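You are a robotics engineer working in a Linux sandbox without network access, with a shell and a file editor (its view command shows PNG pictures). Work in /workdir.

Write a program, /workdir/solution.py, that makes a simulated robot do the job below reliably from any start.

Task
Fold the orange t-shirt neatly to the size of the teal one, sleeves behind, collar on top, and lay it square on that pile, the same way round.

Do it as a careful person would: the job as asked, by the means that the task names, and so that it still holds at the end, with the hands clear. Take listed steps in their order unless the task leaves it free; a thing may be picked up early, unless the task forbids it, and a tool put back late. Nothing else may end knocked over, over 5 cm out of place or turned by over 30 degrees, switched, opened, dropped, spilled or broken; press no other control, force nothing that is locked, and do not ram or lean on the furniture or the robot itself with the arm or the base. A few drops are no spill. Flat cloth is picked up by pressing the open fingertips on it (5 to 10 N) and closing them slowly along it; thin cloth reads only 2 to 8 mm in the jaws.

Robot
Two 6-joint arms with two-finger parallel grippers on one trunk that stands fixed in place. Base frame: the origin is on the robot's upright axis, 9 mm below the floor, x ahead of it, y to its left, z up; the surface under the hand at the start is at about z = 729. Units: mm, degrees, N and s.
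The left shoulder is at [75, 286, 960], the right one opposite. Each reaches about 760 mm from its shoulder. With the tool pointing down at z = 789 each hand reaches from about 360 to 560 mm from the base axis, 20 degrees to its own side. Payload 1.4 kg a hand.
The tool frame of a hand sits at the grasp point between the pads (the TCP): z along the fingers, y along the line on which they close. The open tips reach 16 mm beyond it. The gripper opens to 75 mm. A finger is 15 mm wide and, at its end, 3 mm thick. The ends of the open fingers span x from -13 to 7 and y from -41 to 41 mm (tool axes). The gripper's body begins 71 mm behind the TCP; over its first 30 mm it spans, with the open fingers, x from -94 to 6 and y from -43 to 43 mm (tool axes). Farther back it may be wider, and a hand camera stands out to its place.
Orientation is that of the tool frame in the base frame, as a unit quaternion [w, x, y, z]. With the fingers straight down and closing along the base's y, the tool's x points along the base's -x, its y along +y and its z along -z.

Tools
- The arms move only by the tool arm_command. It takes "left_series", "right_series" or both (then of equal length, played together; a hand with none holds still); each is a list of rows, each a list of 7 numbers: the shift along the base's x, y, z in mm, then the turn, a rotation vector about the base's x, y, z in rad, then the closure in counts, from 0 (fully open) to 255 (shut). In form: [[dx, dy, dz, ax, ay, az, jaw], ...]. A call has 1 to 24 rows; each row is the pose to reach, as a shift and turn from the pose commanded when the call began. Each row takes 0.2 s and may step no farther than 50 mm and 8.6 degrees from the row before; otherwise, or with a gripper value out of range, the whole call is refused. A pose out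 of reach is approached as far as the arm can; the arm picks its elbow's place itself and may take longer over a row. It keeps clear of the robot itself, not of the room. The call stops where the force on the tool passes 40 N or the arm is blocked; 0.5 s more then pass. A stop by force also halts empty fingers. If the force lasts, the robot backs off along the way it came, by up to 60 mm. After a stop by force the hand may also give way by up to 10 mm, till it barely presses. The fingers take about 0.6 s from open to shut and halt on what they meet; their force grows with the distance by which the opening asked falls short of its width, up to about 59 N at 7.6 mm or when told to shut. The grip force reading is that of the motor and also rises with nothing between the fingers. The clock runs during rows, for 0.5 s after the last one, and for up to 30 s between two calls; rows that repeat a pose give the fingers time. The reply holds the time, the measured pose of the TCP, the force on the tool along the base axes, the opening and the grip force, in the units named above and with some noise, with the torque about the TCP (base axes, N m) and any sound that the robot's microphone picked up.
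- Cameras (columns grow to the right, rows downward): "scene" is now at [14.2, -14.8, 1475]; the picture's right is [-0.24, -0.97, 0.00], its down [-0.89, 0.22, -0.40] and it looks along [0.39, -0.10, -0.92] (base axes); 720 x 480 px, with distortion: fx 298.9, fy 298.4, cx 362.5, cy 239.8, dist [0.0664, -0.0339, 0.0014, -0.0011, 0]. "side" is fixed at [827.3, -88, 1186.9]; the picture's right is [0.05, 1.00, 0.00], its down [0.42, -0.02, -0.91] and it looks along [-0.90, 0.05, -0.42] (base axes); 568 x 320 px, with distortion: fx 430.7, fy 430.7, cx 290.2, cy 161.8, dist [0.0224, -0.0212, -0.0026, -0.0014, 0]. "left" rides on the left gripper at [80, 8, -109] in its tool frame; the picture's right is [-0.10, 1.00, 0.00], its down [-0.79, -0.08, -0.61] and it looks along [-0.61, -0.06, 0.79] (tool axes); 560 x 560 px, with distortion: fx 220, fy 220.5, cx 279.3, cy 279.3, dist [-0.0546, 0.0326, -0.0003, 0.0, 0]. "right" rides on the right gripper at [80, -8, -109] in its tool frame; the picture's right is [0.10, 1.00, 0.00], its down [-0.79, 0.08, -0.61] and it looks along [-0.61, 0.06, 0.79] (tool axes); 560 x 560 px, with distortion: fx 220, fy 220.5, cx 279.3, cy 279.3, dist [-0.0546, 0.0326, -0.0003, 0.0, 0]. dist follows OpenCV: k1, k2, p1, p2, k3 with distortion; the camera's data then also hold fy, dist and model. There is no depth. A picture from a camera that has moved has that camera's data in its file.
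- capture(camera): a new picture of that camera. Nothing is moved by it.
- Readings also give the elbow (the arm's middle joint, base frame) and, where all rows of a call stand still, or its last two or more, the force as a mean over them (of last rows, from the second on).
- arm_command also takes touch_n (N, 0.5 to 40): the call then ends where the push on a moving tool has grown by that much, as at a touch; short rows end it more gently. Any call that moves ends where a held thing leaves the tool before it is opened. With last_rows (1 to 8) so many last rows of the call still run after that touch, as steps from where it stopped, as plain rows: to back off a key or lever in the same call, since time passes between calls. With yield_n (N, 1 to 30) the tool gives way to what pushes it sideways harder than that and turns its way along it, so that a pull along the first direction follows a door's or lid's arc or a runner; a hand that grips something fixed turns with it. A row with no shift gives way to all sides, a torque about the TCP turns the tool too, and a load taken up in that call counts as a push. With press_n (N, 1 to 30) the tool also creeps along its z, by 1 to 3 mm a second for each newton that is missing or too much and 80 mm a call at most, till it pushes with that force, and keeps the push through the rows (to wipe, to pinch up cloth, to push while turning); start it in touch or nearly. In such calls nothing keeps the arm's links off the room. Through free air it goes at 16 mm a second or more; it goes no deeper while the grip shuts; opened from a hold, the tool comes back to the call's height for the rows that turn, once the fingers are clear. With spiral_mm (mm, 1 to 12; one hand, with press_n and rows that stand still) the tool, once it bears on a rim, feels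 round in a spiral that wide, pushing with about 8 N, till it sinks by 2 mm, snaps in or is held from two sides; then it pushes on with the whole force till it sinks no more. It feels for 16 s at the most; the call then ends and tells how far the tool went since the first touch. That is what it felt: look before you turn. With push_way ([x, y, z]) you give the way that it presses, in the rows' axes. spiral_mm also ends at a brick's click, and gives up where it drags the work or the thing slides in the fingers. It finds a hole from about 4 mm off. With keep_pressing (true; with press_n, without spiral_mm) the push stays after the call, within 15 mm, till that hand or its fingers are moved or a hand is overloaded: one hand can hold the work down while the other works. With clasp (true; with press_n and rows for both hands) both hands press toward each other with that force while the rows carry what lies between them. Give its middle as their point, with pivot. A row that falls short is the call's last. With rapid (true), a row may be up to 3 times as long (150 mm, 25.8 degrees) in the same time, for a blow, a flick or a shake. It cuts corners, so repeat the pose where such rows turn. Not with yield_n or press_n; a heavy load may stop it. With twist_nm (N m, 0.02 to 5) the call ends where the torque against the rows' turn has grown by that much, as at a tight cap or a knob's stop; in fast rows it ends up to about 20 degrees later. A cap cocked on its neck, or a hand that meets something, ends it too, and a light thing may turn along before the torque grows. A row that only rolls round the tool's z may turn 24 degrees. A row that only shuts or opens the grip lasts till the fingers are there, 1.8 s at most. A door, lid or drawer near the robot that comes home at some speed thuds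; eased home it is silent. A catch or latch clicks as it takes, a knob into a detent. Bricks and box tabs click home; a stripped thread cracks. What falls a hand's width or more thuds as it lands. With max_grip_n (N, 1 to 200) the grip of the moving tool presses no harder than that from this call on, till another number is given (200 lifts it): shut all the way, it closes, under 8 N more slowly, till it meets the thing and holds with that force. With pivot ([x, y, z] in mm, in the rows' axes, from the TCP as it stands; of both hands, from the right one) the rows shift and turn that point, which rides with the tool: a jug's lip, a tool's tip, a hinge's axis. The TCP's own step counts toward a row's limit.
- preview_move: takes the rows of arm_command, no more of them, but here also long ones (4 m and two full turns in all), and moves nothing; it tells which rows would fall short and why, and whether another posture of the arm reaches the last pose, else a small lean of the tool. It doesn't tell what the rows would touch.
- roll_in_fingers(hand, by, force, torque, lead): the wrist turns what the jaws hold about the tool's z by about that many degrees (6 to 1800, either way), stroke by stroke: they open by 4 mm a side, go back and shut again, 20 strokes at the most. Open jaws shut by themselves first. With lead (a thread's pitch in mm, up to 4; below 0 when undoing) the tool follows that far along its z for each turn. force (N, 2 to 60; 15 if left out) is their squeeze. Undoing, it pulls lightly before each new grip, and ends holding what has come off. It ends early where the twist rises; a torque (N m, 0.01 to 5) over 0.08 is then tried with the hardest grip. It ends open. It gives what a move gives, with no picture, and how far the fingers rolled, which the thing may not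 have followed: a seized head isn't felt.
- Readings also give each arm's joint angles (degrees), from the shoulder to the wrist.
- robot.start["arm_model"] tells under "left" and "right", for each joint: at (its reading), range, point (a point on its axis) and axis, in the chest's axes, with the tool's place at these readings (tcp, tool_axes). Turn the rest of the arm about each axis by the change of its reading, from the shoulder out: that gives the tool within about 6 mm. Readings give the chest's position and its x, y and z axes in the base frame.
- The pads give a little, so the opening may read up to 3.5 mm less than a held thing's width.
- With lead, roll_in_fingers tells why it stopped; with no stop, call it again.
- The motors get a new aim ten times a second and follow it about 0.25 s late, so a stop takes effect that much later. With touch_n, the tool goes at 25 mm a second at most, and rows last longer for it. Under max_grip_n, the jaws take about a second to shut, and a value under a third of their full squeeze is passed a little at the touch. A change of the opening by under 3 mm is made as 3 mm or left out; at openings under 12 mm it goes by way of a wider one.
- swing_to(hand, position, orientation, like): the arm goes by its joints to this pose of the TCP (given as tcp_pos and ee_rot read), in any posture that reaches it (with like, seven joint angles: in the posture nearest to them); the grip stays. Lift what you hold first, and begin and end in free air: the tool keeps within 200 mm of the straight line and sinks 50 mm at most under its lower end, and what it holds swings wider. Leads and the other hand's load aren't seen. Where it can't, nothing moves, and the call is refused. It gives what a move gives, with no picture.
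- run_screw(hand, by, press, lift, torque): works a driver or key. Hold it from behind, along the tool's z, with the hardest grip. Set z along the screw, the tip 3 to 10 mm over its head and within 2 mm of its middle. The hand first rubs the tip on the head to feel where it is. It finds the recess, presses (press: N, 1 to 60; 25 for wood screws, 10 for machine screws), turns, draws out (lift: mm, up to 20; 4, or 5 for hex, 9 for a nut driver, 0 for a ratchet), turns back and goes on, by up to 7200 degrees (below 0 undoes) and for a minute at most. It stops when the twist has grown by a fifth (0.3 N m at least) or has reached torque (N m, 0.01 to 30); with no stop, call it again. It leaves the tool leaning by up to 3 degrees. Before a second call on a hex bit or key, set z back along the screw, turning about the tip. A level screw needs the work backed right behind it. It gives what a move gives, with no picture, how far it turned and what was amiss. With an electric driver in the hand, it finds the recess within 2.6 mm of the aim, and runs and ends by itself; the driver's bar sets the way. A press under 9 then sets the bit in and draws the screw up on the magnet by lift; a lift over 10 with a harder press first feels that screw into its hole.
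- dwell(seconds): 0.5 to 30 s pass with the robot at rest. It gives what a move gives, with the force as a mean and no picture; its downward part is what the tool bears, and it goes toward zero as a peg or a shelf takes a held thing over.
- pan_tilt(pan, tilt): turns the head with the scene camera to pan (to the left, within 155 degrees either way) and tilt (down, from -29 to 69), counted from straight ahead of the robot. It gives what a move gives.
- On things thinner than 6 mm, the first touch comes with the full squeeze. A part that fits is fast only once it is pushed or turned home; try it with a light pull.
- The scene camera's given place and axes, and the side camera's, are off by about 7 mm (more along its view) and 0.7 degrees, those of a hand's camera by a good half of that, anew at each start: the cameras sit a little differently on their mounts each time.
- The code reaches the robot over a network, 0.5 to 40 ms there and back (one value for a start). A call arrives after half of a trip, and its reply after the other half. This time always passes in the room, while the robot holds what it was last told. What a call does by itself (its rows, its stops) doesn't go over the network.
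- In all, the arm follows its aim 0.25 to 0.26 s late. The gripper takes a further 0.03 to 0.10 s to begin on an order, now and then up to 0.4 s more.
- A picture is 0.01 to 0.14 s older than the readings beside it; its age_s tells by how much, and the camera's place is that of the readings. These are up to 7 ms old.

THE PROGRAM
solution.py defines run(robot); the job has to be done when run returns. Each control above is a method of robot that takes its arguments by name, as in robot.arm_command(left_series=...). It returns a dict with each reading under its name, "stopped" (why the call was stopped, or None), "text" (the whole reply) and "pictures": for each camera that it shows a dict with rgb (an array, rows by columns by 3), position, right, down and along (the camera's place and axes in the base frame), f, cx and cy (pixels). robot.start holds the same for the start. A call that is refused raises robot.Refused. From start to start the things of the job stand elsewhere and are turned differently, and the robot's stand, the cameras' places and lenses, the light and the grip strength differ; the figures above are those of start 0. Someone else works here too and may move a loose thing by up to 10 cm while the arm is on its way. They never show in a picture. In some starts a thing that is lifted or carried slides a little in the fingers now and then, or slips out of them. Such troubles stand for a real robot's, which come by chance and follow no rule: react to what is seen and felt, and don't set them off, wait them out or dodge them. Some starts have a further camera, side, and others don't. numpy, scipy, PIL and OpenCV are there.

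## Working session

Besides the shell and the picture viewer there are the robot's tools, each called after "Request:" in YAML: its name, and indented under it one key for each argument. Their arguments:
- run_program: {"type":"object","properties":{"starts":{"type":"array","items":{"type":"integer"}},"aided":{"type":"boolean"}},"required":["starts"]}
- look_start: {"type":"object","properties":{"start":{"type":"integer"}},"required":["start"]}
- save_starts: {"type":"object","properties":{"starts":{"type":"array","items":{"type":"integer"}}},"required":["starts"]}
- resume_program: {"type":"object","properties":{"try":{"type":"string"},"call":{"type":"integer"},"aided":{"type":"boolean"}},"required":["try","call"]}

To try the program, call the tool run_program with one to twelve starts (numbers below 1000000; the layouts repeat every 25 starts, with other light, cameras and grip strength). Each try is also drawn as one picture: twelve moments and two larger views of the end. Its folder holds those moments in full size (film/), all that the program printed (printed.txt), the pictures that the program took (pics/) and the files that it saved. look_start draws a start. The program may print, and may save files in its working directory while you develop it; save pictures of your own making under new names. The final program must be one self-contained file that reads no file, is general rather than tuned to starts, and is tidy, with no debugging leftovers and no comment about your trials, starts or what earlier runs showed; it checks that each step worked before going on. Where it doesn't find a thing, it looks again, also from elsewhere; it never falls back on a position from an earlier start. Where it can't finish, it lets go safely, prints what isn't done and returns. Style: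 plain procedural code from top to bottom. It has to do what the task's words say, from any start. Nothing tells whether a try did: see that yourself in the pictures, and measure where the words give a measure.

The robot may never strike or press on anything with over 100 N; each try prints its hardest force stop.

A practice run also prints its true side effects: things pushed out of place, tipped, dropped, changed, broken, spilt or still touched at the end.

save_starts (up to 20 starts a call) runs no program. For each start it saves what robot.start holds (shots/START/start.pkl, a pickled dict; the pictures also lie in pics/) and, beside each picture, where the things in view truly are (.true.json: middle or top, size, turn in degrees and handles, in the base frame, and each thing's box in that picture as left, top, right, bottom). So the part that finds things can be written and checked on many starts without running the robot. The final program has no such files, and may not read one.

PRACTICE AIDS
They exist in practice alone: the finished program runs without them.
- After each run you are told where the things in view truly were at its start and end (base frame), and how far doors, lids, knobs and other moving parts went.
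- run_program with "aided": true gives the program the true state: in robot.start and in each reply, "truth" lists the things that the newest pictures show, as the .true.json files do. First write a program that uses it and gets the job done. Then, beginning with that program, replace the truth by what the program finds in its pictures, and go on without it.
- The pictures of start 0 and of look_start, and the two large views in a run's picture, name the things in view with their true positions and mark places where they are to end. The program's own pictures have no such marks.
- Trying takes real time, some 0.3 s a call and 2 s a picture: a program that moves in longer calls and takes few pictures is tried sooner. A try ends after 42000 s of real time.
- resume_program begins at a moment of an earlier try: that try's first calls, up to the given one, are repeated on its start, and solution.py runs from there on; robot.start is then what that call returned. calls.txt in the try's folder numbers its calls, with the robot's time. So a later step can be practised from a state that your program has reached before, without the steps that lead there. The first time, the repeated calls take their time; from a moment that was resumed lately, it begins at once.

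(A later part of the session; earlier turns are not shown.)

View /workdir/tmp/m.png

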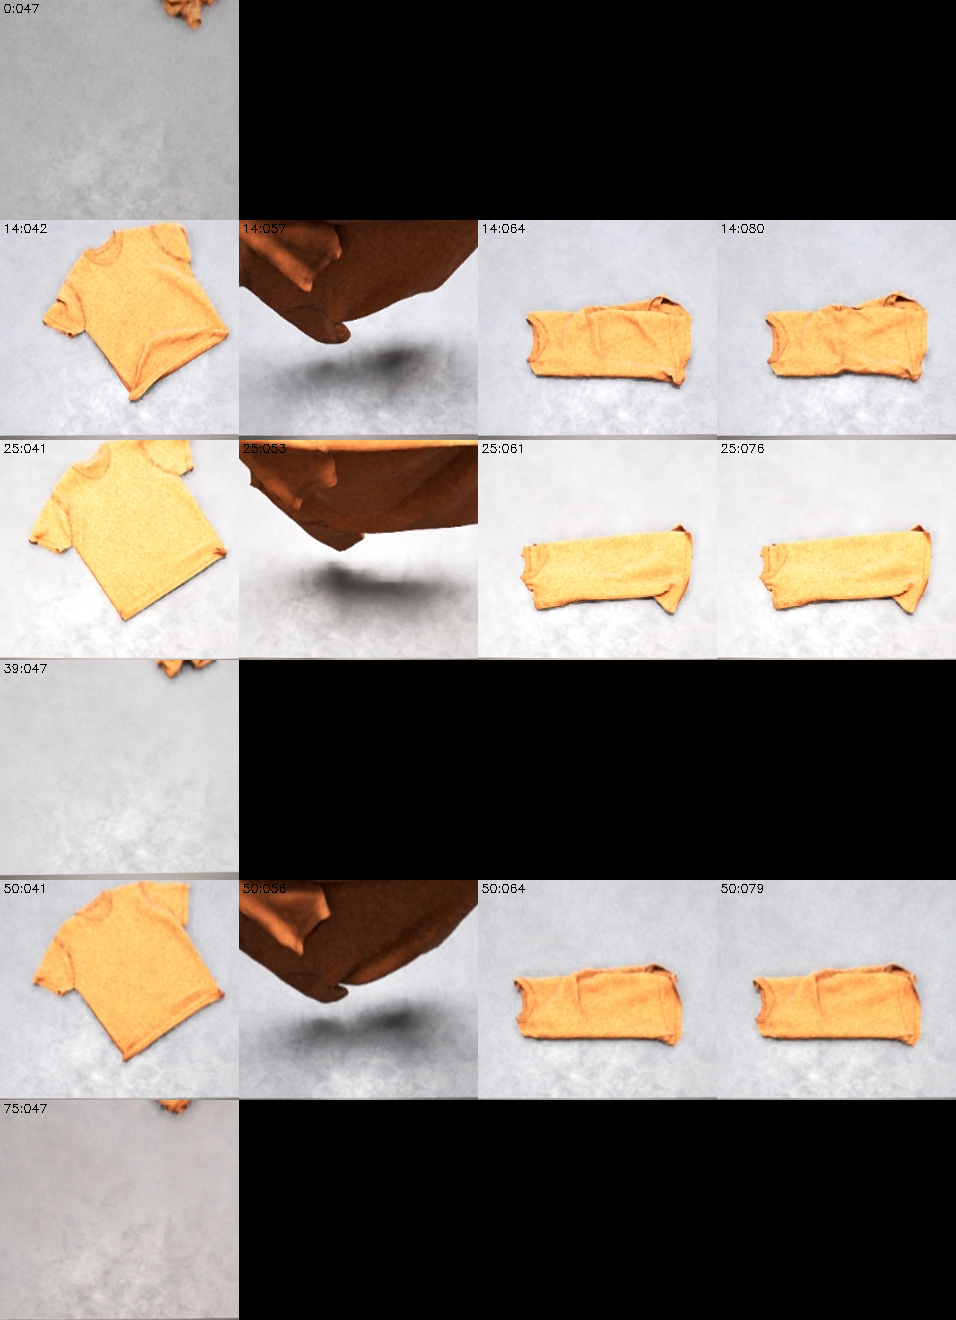

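```bash
cd /workdir; ls; ls dev runs | head -100
```

```text
dev
pics
runs
shots
solution.py
start0
tmp
dev:
common.py
e1.py
e2.py
e3.py
e4.py
e5.py
e6.py
e7.py
e8.py
e9.py
lib0.py
lib1.py
lib2.py
lib3.py
lib4.py
lib5.py
quiet.py
show.py
tip.py
tv.py

runs:
002_start1
004_start0
005_start18
005_start7
006_start7
007_start0
007_start14
007_start25
007_start39
007_start50
007_start64
007_start75
007_start89
008_start10
008_start11
008_start12
008_start16
008_start17
008_start19
008_start20
008_start23
008_start6
008_start8
009_start0
009_start14
009_start25
009_start39
009_start50
009_start75
010_start0
010_start14
010_start25
010_start39
010_start50
010_start75
011_start0
011_start14
011_start25
011_start39
012_start0
012_start14
012_start25
012_start39
012_start50
012_start75
013_start0
013_start14
013_start25
013_start39
013_start50
013_start75
```

```bash
cd /workdir/dev; cat lib0.py lib1.py
```

```text
import time
import cv2
import numpy as np
from scipy.spatial.transform import Rotation

HANDS = ("left", "right")
SIDE = {"left": 1.0, "right": -1.0}
OTHER = {"left": "right", "right": "left"}
UP = np.array([0.0, 0.0, 1.0])
BASE = {"left": np.array([60.0, 300.0, 960.0]), "right": np.array([60.0, -300.0, 960.0])}
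SHOULDER_OUT, UPPER_ARM, FOREARM, FOREARM_BEND, WRIST, TOOL, TOOL_OFFSET = 20.0, 264.0, 252.3, 13.76, 74.0, 166.3, 44.0
JOINT_LOW = np.array([-140.0, -85.0, 20.0, -86.0, -84.0, -115.0])
JOINT_HIGH = np.array([140.0, 115.0, 165.0, 86.0, 84.0, 115.0])

def unit(v):
    v=np.asarray(v,float)
    return v / (np.linalg.norm(v, axis=-1, keepdims=True) + 1e-12)

def joints_for(hand, pos, rot):
    """Joint angles (degrees) for tool poses; works on stacks of poses. NaN where out of reach."""
    x, z = rot[..., 0], rot[..., 2]
    w = pos - TOOL * z - TOOL_OFFSET * x - BASE[hand]
    yaw = np.arctan2(w[..., 1], w[..., 0])
    out = np.stack([np.cos(yaw), np.sin(yaw), 0 * yaw], -1)
    n = np.cross(UP, out)
    pitch = np.arctan2((z * out).sum(-1), z[..., 2]) % (2 * np.pi)
    q5 = np.arcsin(np.clip((z * n).sum(-1), -1, 1))
    r = np.hypot(w[..., 0], w[..., 1]) - SHOULDER_OUT - WRIST * np.sin(pitch)
    h = w[..., 2] - WRIST * np.cos(pitch)
    c = (r * r + h * h - UPPER_ARM ** 2 - FOREARM ** 2) / (2 * UPPER_ARM * FOREARM)
    bend = np.arccos(np.clip(c, -1, 1)) - np.maximum(c - 1, 0)
    q2 = np.arctan2(r, h) - np.arctan2(FOREARM * np.sin(bend), UPPER_ARM + FOREARM * np.cos(bend))
    q3 = bend + np.radians(FOREARM_BEND)
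    x0 = np.cos(pitch)[..., None] * out - np.sin(pitch)[..., None] * UP
    q6 = np.arctan2((np.cross(x0, x) * z).sum(-1), (x0 * x).sum(-1))
    return np.degrees(np.stack([yaw, q2, q3, pitch - q2 - q3, q5, q6], -1))

def pose_for(hand, q):
    yaw, q2, q3, q4, q5, q6 = np.radians(q)
    out = np.array([np.cos(yaw), np.sin(yaw), 0])
    def way(a): return np.sin(a) * out + np.cos(a) * UP
    pitch = q2 + q3 + q4
    w = BASE[hand] + SHOULDER_OUT * out + UPPER_ARM * way(q2) + FOREARM * way(q2 + q3 - np.radians(FOREARM_BEND)) + WRIST * way(pitch)
    z = np.cos(q5) * way(pitch) + np.sin(q5) * np.cross(UP, out)
    x0 = way(pitch + np.pi / 2)
    x = np.cos(q6) * x0 + np.sin(q6) * np.cross(z, x0)
    return w + TOOL * z + TOOL_OFFSET * x, np.stack([x, np.cross(z, x), z], -1)

def margin(hand, pos, rot):
    q = joints_for(hand, np.asarray(pos,float), rot)
    return np.minimum(q - JOINT_LOW, JOINT_HIGH - q).min(-1)

def tool_rot(yaw, lean=0.0, bank=0.0):
    """Fingers down, back of the hand facing yaw, tips leaning that way by lean; bank: tips lean to its left."""
    yaw, lean, bank = np.broadcast_arrays(yaw, lean, bank)
    m = Rotation.from_euler("ZYX", np.stack([yaw, 180.0 - lean, -bank], -1).reshape(-1, 3), degrees=True).as_matrix()
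    return m.reshape(yaw.shape + (3, 3))

def measured(st, hand):
    r = st["reply"]
    w, x, y, z = r[hand + "_ee_rot"]
    return np.array(r[hand + "_tcp_pos"], float), Rotation.from_quat([x, y, z, w]).as_matrix()

def counts(mm): return float(np.clip(255 * (1 - mm / 75.0), 0, 255))

def begin(robot):
    st = {"robot": robot, "reply": robot.start, "t0": time.time()}
    st["gap"] = {h: (robot.start[h+"_grip_width"] if robot.start[h+"_grasp_force"]<3 else 0.0) for h in HANDS}
    st["aim"] = {h: measured(st, h) for h in HANDS}
    st["truth"] = {t["name"]: t for t in robot.start.get("truth", [])}
    return st

def note(st, r):
    for t in r.get("truth") or []: st["truth"][t["name"]] = t

def play(st, paths, **options):
    """paths: hand -> list of (pos, rot, gap)"""
    n = max(len(p) for p in paths.values())
    paths = {h: p + [p[-1]] * (n - len(p)) for h, p in paths.items()}
    for a in range(0, n, 24):
        rows = {}
        for h, p in paths.items():
            p0, r0 = st["aim"][h]
            rows[h + "_series"] = [[*map(float, pos - p0), *map(float, Rotation.from_matrix(rot @ r0.T).as_rotvec()), counts(gap)] for pos, rot, gap in p[a:a + 24]]
        t=time.time()
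        r = st["reply"] = st["robot"].arm_command(**rows, **options)
        note(st, r)
        msg=''
        for h, p in paths.items():
            pos, rot, gap = p[a:a + 24][-1]
            m=measured(st,h)
            msg+=' | %s %s err %s %.1fdeg F %s w %.1f g %.0f'%(h[0],np.round(m[0]).astype(int),np.round(m[0]-pos,1),np.degrees(Rotation.from_matrix(m[1]@rot.T).magnitude()),r[h+'_wrist_force'],r[h+'_grip_width'],r[h+'_grasp_force'])
            st["gap"][h] = gap
            st["aim"][h] = (pos, rot)
            if r["stopped"] or "press_n" in options or h + " hand out of reach" in r["text"]:
                st["aim"][h] = m
        extra=[l for l in r['text'].split('\n') if not l.startswith(('left_','right_','chest','head','clock','left joints','right joints','stops so far'))]
        print('t%.1f real %.0f n%d%s'%(r['clock'],time.time()-t,min(24,n-a),msg),r['stopped'] or '',extra or '')
        if r["stopped"]: break
    return r

def line(start, goal, n):
    p0, r0, g0 = start; p1, r1, g1 = goal
    turn = Rotation.from_matrix(r1 @ r0.T).as_rotvec()
    return [(p0 + (p1 - p0) * k / n, Rotation.from_rotvec(turn * k / n).as_matrix() @ r0, g0 + (g1 - g0) * k / n) for k in range(1, n + 1)]

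def rows_needed(start, goal, step, turn=8.0):
    angle = np.degrees(Rotation.from_matrix(goal[1] @ start[1].T).magnitude())
    return max(1, int(np.ceil(max(np.linalg.norm(goal[0] - start[0]) / step, angle / turn))))

def now(st,h): return (*st["aim"][h], st["gap"][h])

def move(st, *stages, step=45.0, rows=1, turn=8.0, **options):
    """each stage: hand -> (pos, rot, gap), None keeps"""
    hands={h for s in stages for h in s}
    cur = {h: now(st,h) for h in hands}
    paths={h:[] for h in hands}
    for goals in stages:
        goals = {h: tuple(c if g is None else (np.asarray(g,float)) for g, c in zip(goals.get(h,(None,)*3), cur[h])) for h in hands}
        n = max(rows, *(rows_needed(cur[h], goals[h], step, turn) for h in goals))
        for h in hands: paths[h]+=line(cur[h], goals[h], n)
        cur=goals
    return play(st, paths, **options)

def travel(st, goals, step=110.0, turn=20.0):
    """joint-space move"""
    q0={h:joints_for(h,*st['aim'][h]) for h in goals}
    q1={h:joints_for(h,np.asarray(goals[h][0],float),goals[h][1]) for h in goals}
    for n in range(1,80):
        paths={h:[(*pose_for(h,q0[h]+(q1[h]-q0[h])*k/n),st['gap'][h] if goals[h][2] is None else goals[h][2]) for k in range(1,n+1)] for h in goals}
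        if all(rows_needed(a,b,step,turn)==1 for h,p in paths.items() for a,b in zip([now(st,h)]+p,p)): break
    return play(st,paths,**({'rapid':True} if step>50 or turn>8.6 else {}))

def snap(st, camera):
    r = st["robot"].capture(camera=camera)
    note(st, r)
    return r["pictures"][camera]

def park_pose(h): return (*pose_for(h,[SIDE[h]*55,0,100,70,0,0]),None)
def tell(st):
    o=st['truth'].get('orange t-shirt')
    if o: print('TRUTH',o['own_corners'],o['neck'],o['lies_open'],o['top_z'])

HAND_BALLS = np.array([[0,0,-10,14],[-15,0,-45,30],[-44,0,-85,52],[-44,0,-125,36],[-44,0,-170,48],[80,0,-109,24],[30,0,-100,12]],float)

def clearance(pos, rot, table):
    """Room (mm) between the hand's bulk and the robot's shelf / the table."""
    c = pos[..., None, :] + np.einsum('...ij,kj->...ki', rot, HAND_BALLS[:, :3])
    d = np.maximum(np.abs(c - [-50, 0, 863]) - [200, 420, 30], 0)
    shelf = (np.linalg.norm(d, axis=-1) - HAND_BALLS[:, 3]).min(-1) - 24
    low = (c[..., 2:, 2] - HAND_BALLS[2:, 3]).min(-1) - table - 4
    return np.minimum(shelf, low)

def wrap(a): return (a + 180) % 360 - 180
def heading(v): return np.degrees(np.arctan2(v[1], v[0]))
def way(a): return np.array([np.cos(np.radians(a)), np.sin(np.radians(a))])
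def at(xy,z): return np.array([xy[0],xy[1],z],float)

def choose_grip(st, hand, xy, axis=None, weight=1.0, z=18, prefer=None):
    """yaw, lean for a pinch at xy, closing along axis (deg) if possible"""
    yaw, lean = np.meshgrid(np.arange(-180, 180, 5.), np.arange(-30, 41, 5.))
    rot = tool_rot(yaw, lean); pos = np.broadcast_to(at(xy, st['table'] + z), yaw.shape + (3,))
    m = np.minimum(margin(hand, pos, rot), margin(hand, pos + 60 * UP, rot))
    c = np.minimum(clearance(pos, rot, st['table']), clearance(pos + 60 * UP, rot, st['table']))
    cost = 0.5*np.abs(lean) + 30 * np.maximum(0, 4 - m) + 20 * np.maximum(0, -c) + 0.05 * np.abs(wrap(yaw - (heading(pos[0, 0] - BASE[hand]) if prefer is None else prefer)))
    if axis is not None: cost += weight * np.abs(wrap(2 * (yaw + 90 - axis))) / 2
    k = np.argmin(cost)
    return yaw.flat[k], lean.flat[k]

def pinch(st, spots, gap=40, look=False):
    """spots: hand -> (xy, yaw, lean)"""
    T=st['table']
    travel(st,{h:(at(s[0],T+130),tool_rot(s[1],s[2]+8),gap) for h,s in spots.items()})
    move(st,{h:(at(s[0],T+50),tool_rot(s[1],s[2]),None) for h,s in spots.items()},{h:(at(s[0],T+25),None,None) for h,s in spots.items()},{h:(at(s[0],T+2),None,None) for h,s in spots.items()})
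    if look:
        for h in spots: snap(st,h)
    move(st,{h:(None,None,0) for h in spots})

def air_rot(hand,pos,yaw=None,lean=None):
    pos=np.asarray(pos,float)
    y0=heading(pos-BASE[hand]) if yaw is None else yaw
    l0=np.interp(pos[2],[780,1250],[15,80]) if lean is None else lean
    Y,L=np.meshgrid(y0+np.arange(-60,61,5.),np.arange(-30,111,5.))
    rot=tool_rot(Y,L); P=np.broadcast_to(pos,Y.shape+(3,))
    cost=np.abs(Y-y0)+np.abs(L-l0)*0.7+30*np.maximum(0,5-margin(hand,P,rot))+20*np.maximum(0,-clearance(P,rot,715))
    return rot.reshape(-1,3,3)[np.argmin(cost)]

def spread(st,mid,d,top=560):
    while d<top:
        d+=50
        move(st,{h:(mid+[0,SIDE[h]*d/2,0],None,None) for h in HANDS})
        got=np.linalg.norm(measured(st,'left')[0]-measured(st,'right')[0])
        if d-got>24: return got-4
    return d

def release(st,hands,gap=40):
    move(st,{h:(None,None,gap) for h in hands})
    move(st,{h:(st['aim'][h][0]-st['aim'][h][1][:,2]*80,None,None) for h in hands})

def park(st): travel(st,{h:park_pose(h) for h in HANDS})
```

```bash
cd /workdir/dev; cat lib2.py lib4.py
```

```text
X0,Y0,CELL,NX,NY=-100.0,-900.0,2.0,600,900
def project(p, P):
    d=np.asarray(P,float)-p['position']
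    z=np.maximum(d@p['along'],1e-3); x=d@p['right']/z; y=d@p['down']/z
    k1,k2,p1,p2,k3=p['dist']
    r2=x*x+y*y; s=1+k1*r2+k2*r2*r2+k3*r2**3
    u=x*s+2*p1*x*y+p2*(r2+2*x*x); v=y*s+p1*(r2+2*y*y)+2*p2*x*y
    uv=np.stack([p['f']*u+p['cx'],p['fy']*v+p['cy']],-1)
    uv[r2>2.6]=-1000
    return uv
def plan_view(p,z):
    X,Y=np.meshgrid(X0+CELL*np.arange(NX),Y0+CELL*np.arange(NY))
    uv=project(p,np.stack([X,Y,np.full_like(X,z)],-1)).astype(np.float32)
    return cv2.remap(p['rgb'],uv[...,0],uv[...,1],cv2.INTER_LINEAR)
def orange(rgb):
    f=rgb.astype(np.float32); r,g,b=f[...,0],f[...,1],f[...,2]
    return ((r-b)/(r+b+20)>0.2)&(r>g*1.08)
def outline(st,p=None):
    p=p or snap(st,'scene')
    m=orange(plan_view(p,st['table']+6)).astype(np.uint8)
    m[:,500:]=0; m[:,:130]=0; m[:150]=0; m[-150:]=0
    c=max(cv2.findContours(m,cv2.RETR_EXTERNAL,cv2.CHAIN_APPROX_NONE)[0],key=cv2.contourArea)[:,0]
    return c*CELL+[X0,Y0]
def pinch(st, spots, gap=40, look=False, depth=2):
    T=st['table']
    R={h:tool_rot(*s[1:]) for h,s in spots.items()}
    travel(st,{h:(at(s[0],T+110),air_rot(h,at(s[0],T+110),s[1],s[2]),gap) for h,s in spots.items()})
    paths={}
    for h,s in spots.items():
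        a=(at(s[0],T+36),R[h],gap); b=(at(s[0],T+depth),R[h],gap)
        paths[h]=line(now(st,h),a,max(3,rows_needed(now(st,h),a,45)))+line(a,b,4)
    play(st,paths)
    if look:
        for h in spots: snap(st,h)
    move(st,{h:(None,None,0) for h in spots})
    if look:
        for h in spots: snap(st,h)
def lift_lay(st,y0,xend,d0=None,away=False,slack=0):
    T=st['table']
    P={h:st['aim'][h][0] for h in HANDS}; d=d0 or np.linalg.norm(P['left']-P['right'])-20
    mid=np.array([480,y0,1220.])
    def stage(x,z,lean=None): return {h:((p:=np.array([x,y0+SIDE[h]*d/2,z])),air_rot(h,p,-SIDE[h]*25,lean),None) for h in HANDS}
    move(st,{h:(P[h]+[0,0,150],air_rot(h,P[h]+[0,0,150]),None) for h in HANDS},stage(480,1220),step=100,turn=16,rapid=True)
    d=spread(st,mid,d)-slack; print('span',d)
    snap(st,'side'); tell(st)
    if away: move(st,stage(250,1170),stage(250,1090),stage(370,930),stage(xend-80,T+70,35),stage(xend-30,T+26,35),stage(xend,T+22,35),step=55,turn=16,rapid=True)
    else: move(st,stage(760,1150,90),stage(740,1070),stage(600,930),stage(xend+60,T+70,10),stage(xend,T+24,10),step=65,turn=16,rapid=True)
    release(st,HANDS); park(st); C=outline(st); tell(st)
    return C
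def tr(st):
    o=st['truth']['orange t-shirt']
    return np.array(o['own_corners'])[:,:2],np.array(o['centre'])[:2],np.array(o['neck'])[:2]
def to_hem_flat(robot,away=False):
    st=begin(robot); park(st)
    st['reply']=robot.pan_tilt(pan=0,tilt=60); snap(st,'scene')
    st['table']=st['truth']['orange t-shirt']['own_corners'][2][2]-1
    oc,c,nk=tr(st)
    P={'left':oc[3],'right':oc[2]+12*unit(oc[2]-c)}
    pinch(st,{h:(P[h],-SIDE[h]*50,20) for h in HANDS},30)
    lift_lay(st,0,310,420)
    oc,c,nk=tr(st)
    a,b=sorted(oc[:2],key=lambda p:-p[1]); P={'left':a+10*unit(c-a),'right':b+10*unit(c-b)}
    pinch(st,{h:(P[h],*choose_grip(st,h,P[h],heading(P[h]-c))) for h in HANDS},35)
    return st,(lift_lay(st,0,640,270,True,12) if away else lift_lay(st,0,290,270,False,12))

from scipy import ndimage
from scipy.optimize import least_squares
def find_tip(p,pos,R,side):
    tip=pos+R@[5,side*39,15]; a,b=project(p,[tip,pos+R@[-12,side*43,-25]])
    d=unit(a-b); n=np.array([-d[1],d[0]])
    g=np.log(p['rgb'].max(-1).astype(np.float32)+25)
    s=np.arange(-13,13.1,.5); O=np.stack(np.meshgrid(s,s),-1).reshape(-1,1,2)+a
    def val(al,ac):
        q=O+np.outer(al,d)+np.outer(ac,n); return ndimage.map_coordinates(g,[q[...,1],q[...,0]],order=1,mode='nearest')
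    al=-np.arange(1.,7); w=2-al*.25
    core=val(al,0*al); score=(np.minimum(val(al,w),val(al,-w))-core).mean(1)+(val([1.5,2.5],[0,0]).min(1)-core[:,:2].mean(1))
    k=score.argmax()
    return tip,O[k,0],score[k]
def corrected(p,fix):
    R=Rotation.from_rotvec(fix[3:6],degrees=True).as_matrix()
    return dict(p,position=p['position']+fix[:3],**{k:R@p[k] for k in ('right','down','along')})
def calibrate(st):
    seen=[]
    for x,y,z,yaw,lean in [(300,130,900,0,0),(460,100,870,0,5),(520,280,870,0,5),(330,330,870,10,0),(400,480,870,30,0),(400,150,990,-20,10)]:
        travel(st,{h:([x,SIDE[h]*y,z],tool_rot(SIDE[h]*yaw,lean),75) for h in HANDS})
        p=snap(st,'scene')
        seen+=[(SIDE[h],*find_tip(p,*measured(st,h),-SIDE[h])) for h in HANDS]
    s,P,U,_=map(np.array,zip(*[x for x in seen if x[3]>1.0]))
    def res(f): return np.r_[(project(corrected(p,f),P+s[:,None]*np.r_[f[6:],0])-U).ravel(),f/[6,6,8,.6,.6,.6,2.5,2.5]]
    f=least_squares(res,np.zeros(8),loss='soft_l1').x; st['fix']=f
    print('calib',f.round(1),len(s),np.abs(res(f)[:-8]).mean().round(2))
def shirt_mask(st):
    p=corrected(snap(st,'scene'),st.get('fix',np.zeros(8)))
    m=orange(plan_view(p,st['table']+6)).astype(np.uint8)
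    m[:,500:]=0; m[:,:130]=0; m[:150]=0; m[-150:]=0
    c=max(cv2.findContours(m,cv2.RETR_EXTERNAL,cv2.CHAIN_APPROX_NONE)[0],key=cv2.contourArea)
    m[:]=0; cv2.drawContours(m,[c],-1,1,-1)
    return m,c[:,0]*CELL+[X0,Y0]
HALF=np.array([[20,0],[60,0],[100,0],[150,50],[150,100],[150,150],[150,200],[120,380],[100,389],[80,398],[52,414],[35,408],[12,404]],float)
BODY=np.vstack([HALF,HALF*[-1,1]])
def fit_body(m,C):
    sd=CELL*(ndimage.distance_transform_edt(1-m)-ndimage.distance_transform_edt(m))
    def res(x):
        P=x[:2]+np.outer(BODY[:,0],way(x[2]+90))+np.outer(BODY[:,1]-210,way(x[2]))
        return ndimage.map_coordinates(sd,((P-[X0,Y0])/CELL).T[::-1],order=1)
    r=min((least_squares(res,np.r_[C.mean(0),a],loss='cauchy',f_scale=5) for a in range(0,360,30)),key=lambda r:r.cost)
    print('fit',r.x.round(),round(r.cost),np.abs(r.fun).max().round())
    return r.x[:2]-210*way(r.x[2]),way(r.x[2])
def tuck(st,frame,s,zone,h=None,edge=95):
    o,up,lat=frame; m,C=shirt_mask(st); u=(C-o)@lat*s; v=(C-o)@up
    if zone=='hem': k=np.argmax(u-0.6*np.abs(v)); pu,pv,tv=u[k]-8,v[k]+15,min(v[k]+15,22)
    elif zone=='mid': k=np.argmax(u-3*np.abs(v-190)); pu,pv,tv=u[k]-6,v[k],v[k]
    else: k=np.argmax(u-1.5*np.abs(v-315)); pu,pv,tv=u[k]-6,v[k],v[k]
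    print('tuck',zone,s,u[k].round(),v[k].round())
    if u[k]<edge+15: return
    h=h or ('left' if s*lat[1]>0 else 'right')
    fold(st,{h:(o+lat*s*pu+up*pv,o+lat*s*(2*edge-pu+12)+up*tv,heading(lat))},0.6*(pu-edge),low=27)
    park(st)
```

```bash
cd /workdir/dev; cat lib5.py e9.py quiet.py common.py tv.py show.py
```

```text
TIP=np.array([-3.,0,13])
def orient_path(st,h,pts,yaws,end_rot=None):
    """tool poses along fingertip points; keeps near the wanted yaws, as upright as reach allows"""
    dy,tilt=[a.ravel() for a in np.meshgrid(np.arange(-110,111,10.),np.arange(-30,111,7.))]
    prevR=st['aim'][h][1][None]; cost=np.zeros(1); back=[]; Rs=[]
    for i,(p,y) in enumerate(zip(pts,yaws)):
        rad=heading(p-BASE[h])
        R=tool_rot(rad,tilt)@Rotation.from_euler('z',-dy,degrees=True).as_matrix()
        if end_rot is not None and i==len(pts)-1: R=end_rot[None]; own=np.zeros(1)
        else:
            P=p-R@TIP
            own=0.6*np.abs(wrap(rad+dy-y))+0.5*np.abs(tilt)+40*np.maximum(0,4-margin(h,P,R))+20*np.maximum(0,-clearance(P,R,st['table']))
        ang=np.degrees(np.arccos(np.clip((R.reshape(-1,9)@prevR.reshape(-1,9).T-1)/2,-1,1)))
        tot=cost+0.12*ang**2+50*np.maximum(0,ang-20)
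        back.append(tot.argmin(1)); cost=tot.min(1)+own; prevR=R; Rs.append(R)
    k=cost.argmin(); out=[]
    for p,R,b in zip(pts[::-1],Rs[::-1],back[::-1]):
        out.append((p-R[k]@TIP,R[k],st['gap'][h])); k=b[k]
    return out[::-1]
def tip_of(st,h,true=False):
    p,R=measured(st,h) if true else st['aim'][h]
    return p+R@TIP
def bar_now(st):
    a,b=tip_of(st,'left'),tip_of(st,'right')
    return np.r_[(a+b)/2,wrap(heading(a-b)-90),np.linalg.norm((a-b)[:2])]
def take(st,spots,gap=35,look=False):
    pinch(st,{h:(s[0]-(tool_rot(*s[1:])@TIP)[:2],*s[1:]) for h,s in spots.items()},gap,look)
    f=bar_now(st)[3] if len(spots)>1 else 0
    st['twist']={h:s[1]-f for h,s in spots.items()}
    print('took',{h:(np.round(s[1:]),st['reply'][h+'_grip_width']) for h,s in spots.items()})
def carry(st,*stages):
    """stage: (x,y,z,facing,span,step)"""
    cur=bar_now(st); B=[]
    for s in stages:
        g=np.array(s[:5],float); n=int(np.ceil((np.linalg.norm((g-cur)[:3])+np.radians(abs(g[3]-cur[3]))*max(g[4]/2,200)+abs(g[4]-cur[4])/2+.01)/s[5]))
        B+=[cur+(g-cur)*k/n for k in range(1,n+1)]; cur=g
    paths={h:orient_path(st,h,[at(b[:2]+SIDE[h]*b[4]/2*way(b[3]+90),b[2]) for b in B],[b[3]+st['twist'][h] for b in B]) for h in HANDS}
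    return safe_play(st,paths)
def safe_play(st,paths):
    out={h:[] for h in paths}; cur={h:now(st,h) for h in paths}
    for i in range(len(next(iter(paths.values())))):
        n=max(rows_needed(cur[h],paths[h][i],140,24) for h in paths)
        for h in paths: out[h]+=line(cur[h],paths[h][i],n); cur[h]=paths[h][i]
    return play(st,out,rapid=True)
def tauten(st,top=560):
    b=bar_now(st)
    while b[4]<top:
        got=np.linalg.norm(tip_of(st,'left',True)-tip_of(st,'right',True))
        if b[4]-got>24: return got-0.35*(b[4]-got)
        b[4]+=40; carry(st,(*b,40))
    return b[4]
def let_go(st,hands,gap=30):
    move(st,{h:(None,None,gap) for h in hands})
    safe_play(st,{h:line(now(st,h),(st['aim'][h][0]+unit(UP-st['aim'][h][1][:,2])*70,st['aim'][h][1],gap),3) for h in hands})
def lay_flat(st,end,face,span,L=420):
    T=st['table']; f=way(face); end=np.asarray(end,float); b=bar_now(st)
    carry(st,(*b[:2],T+150,b[3],b[4]-10,80),(*(end+f*160),T+L+80,face,span,90))
    d=tauten(st); print('span',d)
    carry(st,(*(end+f*370),T+L+10,face,d,60),(*(end+f*370),T+L-30,face,d,25),(*(end+f*70),T+60,face,d,55),(*(end+f*35),T+14,face,d,30),(*end,T+9,face,d,20))
    let_go(st,HANDS); park(st)
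def face_up(robot):
    st=begin(robot); park(st)
    st['reply']=robot.pan_tilt(pan=0,tilt=60); snap(st,'scene')
    st['table']=st['truth']['orange t-shirt']['own_corners'][2][2]-1
    calibrate(st)
    oc,c,nk=tr(st)
    P={'left':oc[3],'right':oc[2]+12*unit(oc[2]-c)}
    take(st,{h:(P[h],-SIDE[h]*50,20) for h in HANDS},30)
    lay_flat(st,[320,0],0,420,330); snap(st,'scene')
    oc,c,nk=tr(st)
    a,b=sorted(oc[:2],key=lambda p:-p[1]); P={'left':a+10*unit(c-a),'right':b+10*unit(c-b)}
    take(st,{h:(P[h],*choose_grip(st,h,P[h],heading(P[h]-c))) for h in HANDS},35)
    lay_flat(st,[370,-110],35,280)
    return st
def japanese(st,axis,hrev,x0=350,u0=95,gap=35):
    T=st['table']
    m,C=shirt_mask(st); o,up=fit_body(m,C); lat=np.array([-up[1],up[0]]); u=(C-o)@lat; v=(C-o)@up
    print('neck',(o+up*404).round(),tr(st)[2],'hem',o.round(),tr(st)[0][:2].mean(0))
    k=np.abs(u-u0)<4; ins=14 if axis==90 else 8
    P={'left':o+lat*u0+up*(v[k].max()-ins),'right':o+lat*u0+up*(v[k].min()+ins)}
    take(st,{h:(P[h],*choose_grip(st,h,P[h],heading(up)+axis,2)) for h in HANDS},gap,True)
    b=bar_now(st)
    carry(st,(*(b[:2]-lat*30),T+150,b[3],b[4]-5,50),(x0+60,0,T+400,0,b[4],60))
    d=tauten(st); print('span',d); snap(st,'side'); snap(st,'scene')
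    carry(st,(x0+60,0,T+340,0,d,30),(x0+200,0,T+hrev+15,0,d,30),(x0+220,0,T+hrev,0,d,20),(x0+190,0,T+hrev-40,0,d,25),(x0+40,0,T+35,0,d,30),(x0,0,T+12,0,d,20))
    let_go(st,HANDS); park(st)
def strip_frame(st):
    m,C=shirt_mask(st); (cx,cy),(w,l),a=cv2.minAreaRect(C.astype(np.float32))
    up=way(a if w>l else a+90); c=np.array([cx,cy]); up*=np.sign(up@(tr(st)[2]-c)); print('rect',round(min(w,l)),round(max(w,l))); tell(st)
    return C,c,up,np.array([-up[1],up[0]])
def halve(st,axis,gap=40):
    T=st['table']; C,c,up,lat=strip_frame(st); u=(C-c)@lat; v=(C-c)@up; v0=v.max()-228
    k=np.abs(v-v0)<5; ins=16 if axis==0 else 10
    P={'left':c+up*v0+lat*(u[k].max()-ins),'right':c+up*v0+lat*(u[k].min()+ins)}
    take(st,{h:(P[h],*choose_grip(st,h,P[h],heading(up)+axis,2)) for h in HANDS},gap,True)
    b=bar_now(st); q=b[:2]; d=b[4]-(0 if axis==0 else 6)
    carry(st,(*(q+up*40),T+100,b[3],d,35),(*(q+up*130),T+205,b[3],d,35),(*(q+up*130),T+206,b[3],d,.4))
    snap(st,'side')
    carry(st,(*(q+up*90),T+170,b[3],d,25),(*(q-up*60),T+45,b[3],d,30),(*(q-up*90),T+16,b[3],d,20))
    let_go(st,HANDS); park(st)
def run(robot):
    k={298.9:0,339.6:1,300.2:2,291.3:3,334.6:4,348.2:5}[robot.start['pictures']['scene']['f']]
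    st=face_up(robot); print('variant',k)
    japanese(st,[90,0][k%2],[150,165,180][k//2])
    halve(st,[0,90][k//3])
    strip_frame(st)

_run=run
def run(robot):
    import sys, traceback
    out=sys.stdout; sys.stdout=open('log.txt','w',buffering=1)
    try: _run(robot)
    except Exception:
        traceback.print_exc(file=sys.stdout); print(traceback.format_exc()[-400:],file=out)
    finally: sys.stdout.close(); sys.stdout=out
import cv2, numpy as np, json, pickle
def project(p, P):
    P=np.asarray(P,float)
    d=P-np.asarray(p['position'])
    z=d@np.asarray(p['along']); x=d@np.asarray(p['right'])/z; y=d@np.asarray(p['down'])/z
    k1,k2,p1,p2,k3=p['dist']
    r2=x*x+y*y; s=1+k1*r2+k2*r2*r2+k3*r2**3
    u=x*s+2*p1*x*y+p2*(r2+2*x*x); v=y*s+p1*(r2+2*y*y)+2*p2*x*y
    uv=np.stack([p['f']*u+p['cx'],p['fy']*v+p['cy']],-1)
    uv[(z<=1)|(r2>3.2)]=-1000
    return uv
def topview(p,z,x0=-100,x1=1100,y0=-900,y1=900,res=4):
    xs=np.arange(x1,x0,-res); ys=np.arange(y1,y0,-res)
    X,Y=np.meshgrid(xs,ys,indexing='ij')
    uv=project(p,np.stack([X,Y,np.full_like(X,z,dtype=float)],-1)).astype(np.float32)
    return cv2.remap(p['rgb'],uv[...,0],uv[...,1],cv2.INTER_LINEAR)
def start(i): return pickle.load(open(f'/workdir/shots/{i}/start.pkl','rb'))
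def truth(i):
    T={}
    for c in ['scene','left','right','side']:
        for t in json.load(open(f'/workdir/shots/{i}/pics/000_{c}.true.json'))['things']: T[t['name']]=t
    return T
def loadpic(path):
    p=json.load(open(path.replace('.png','.json')))
    for k in ('position','right','down','along','dist'): p[k]=np.array(p[k],float)
    p['rgb']=cv2.imread(path)[...,::-1].copy()
    return p
def montage(ims,cols):
    h=max(i.shape[0] for i in ims); w=max(i.shape[1] for i in ims)
    rows=(len(ims)+cols-1)//cols
    M=np.zeros((rows*h,cols*w,3),np.uint8)
    for k,i in enumerate(ims):
        if i.ndim==2: i=np.dstack([i]*3)
        M[k//cols*h:k//cols*h+i.shape[0],k%cols*w:k%cols*w+i.shape[1]]=i
    return M
def save(name,rgb): cv2.imwrite('/workdir/tmp/'+name,np.ascontiguousarray(rgb[...,::-1]))
import sys,glob
from common import *
run=sys.argv[1]; sl=eval('np.s_[%s]'%sys.argv[2]); box=eval(sys.argv[3]) if len(sys.argv)>3 else (200,780,-290,290,2.2)
rows=[]
for d in sorted(glob.glob(f'/workdir/runs/{run}*')):
    fs=sorted(glob.glob(d+'/pics/*scene.png'))[sl]
    ims=[topview(loadpic(f),725,*box) for f in fs]
    for im,f in zip(ims,fs): cv2.putText(im,d.split('start')[1]+':'+f.split('/')[-1][:3],(3,12),0,0.4,(0,0,0),1)
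    rows.append(ims)
n=max(map(len,rows)); cols=int(sys.argv[4]) if len(sys.argv)>4 else n
save('m.png',montage([i for r in rows for i in r+[np.zeros((1,1,3),np.uint8)]*(n-len(r))],cols))
import sys,glob
from common import *
run=sys.argv[1]; cols=int(sys.argv[2]); sc=float(sys.argv[3]); pats=sys.argv[4:]
ims=[]
for p in pats:
    for f in sorted(glob.glob(f'/workdir/runs/{run}/pics/{p}.png')):
        im=cv2.imread(f)[...,::-1].copy(); im=cv2.resize(im,None,fx=sc,fy=sc,interpolation=cv2.INTER_AREA if sc<1 else cv2.INTER_CUBIC)
        cv2.putText(im,f.split('/')[-3].split('start')[-1]+' '+f.split('/')[-1][:-4],(4,14),0,0.5,(255,255,0),1); ims.append(im)
save('m.png',montage(ims,cols))
```

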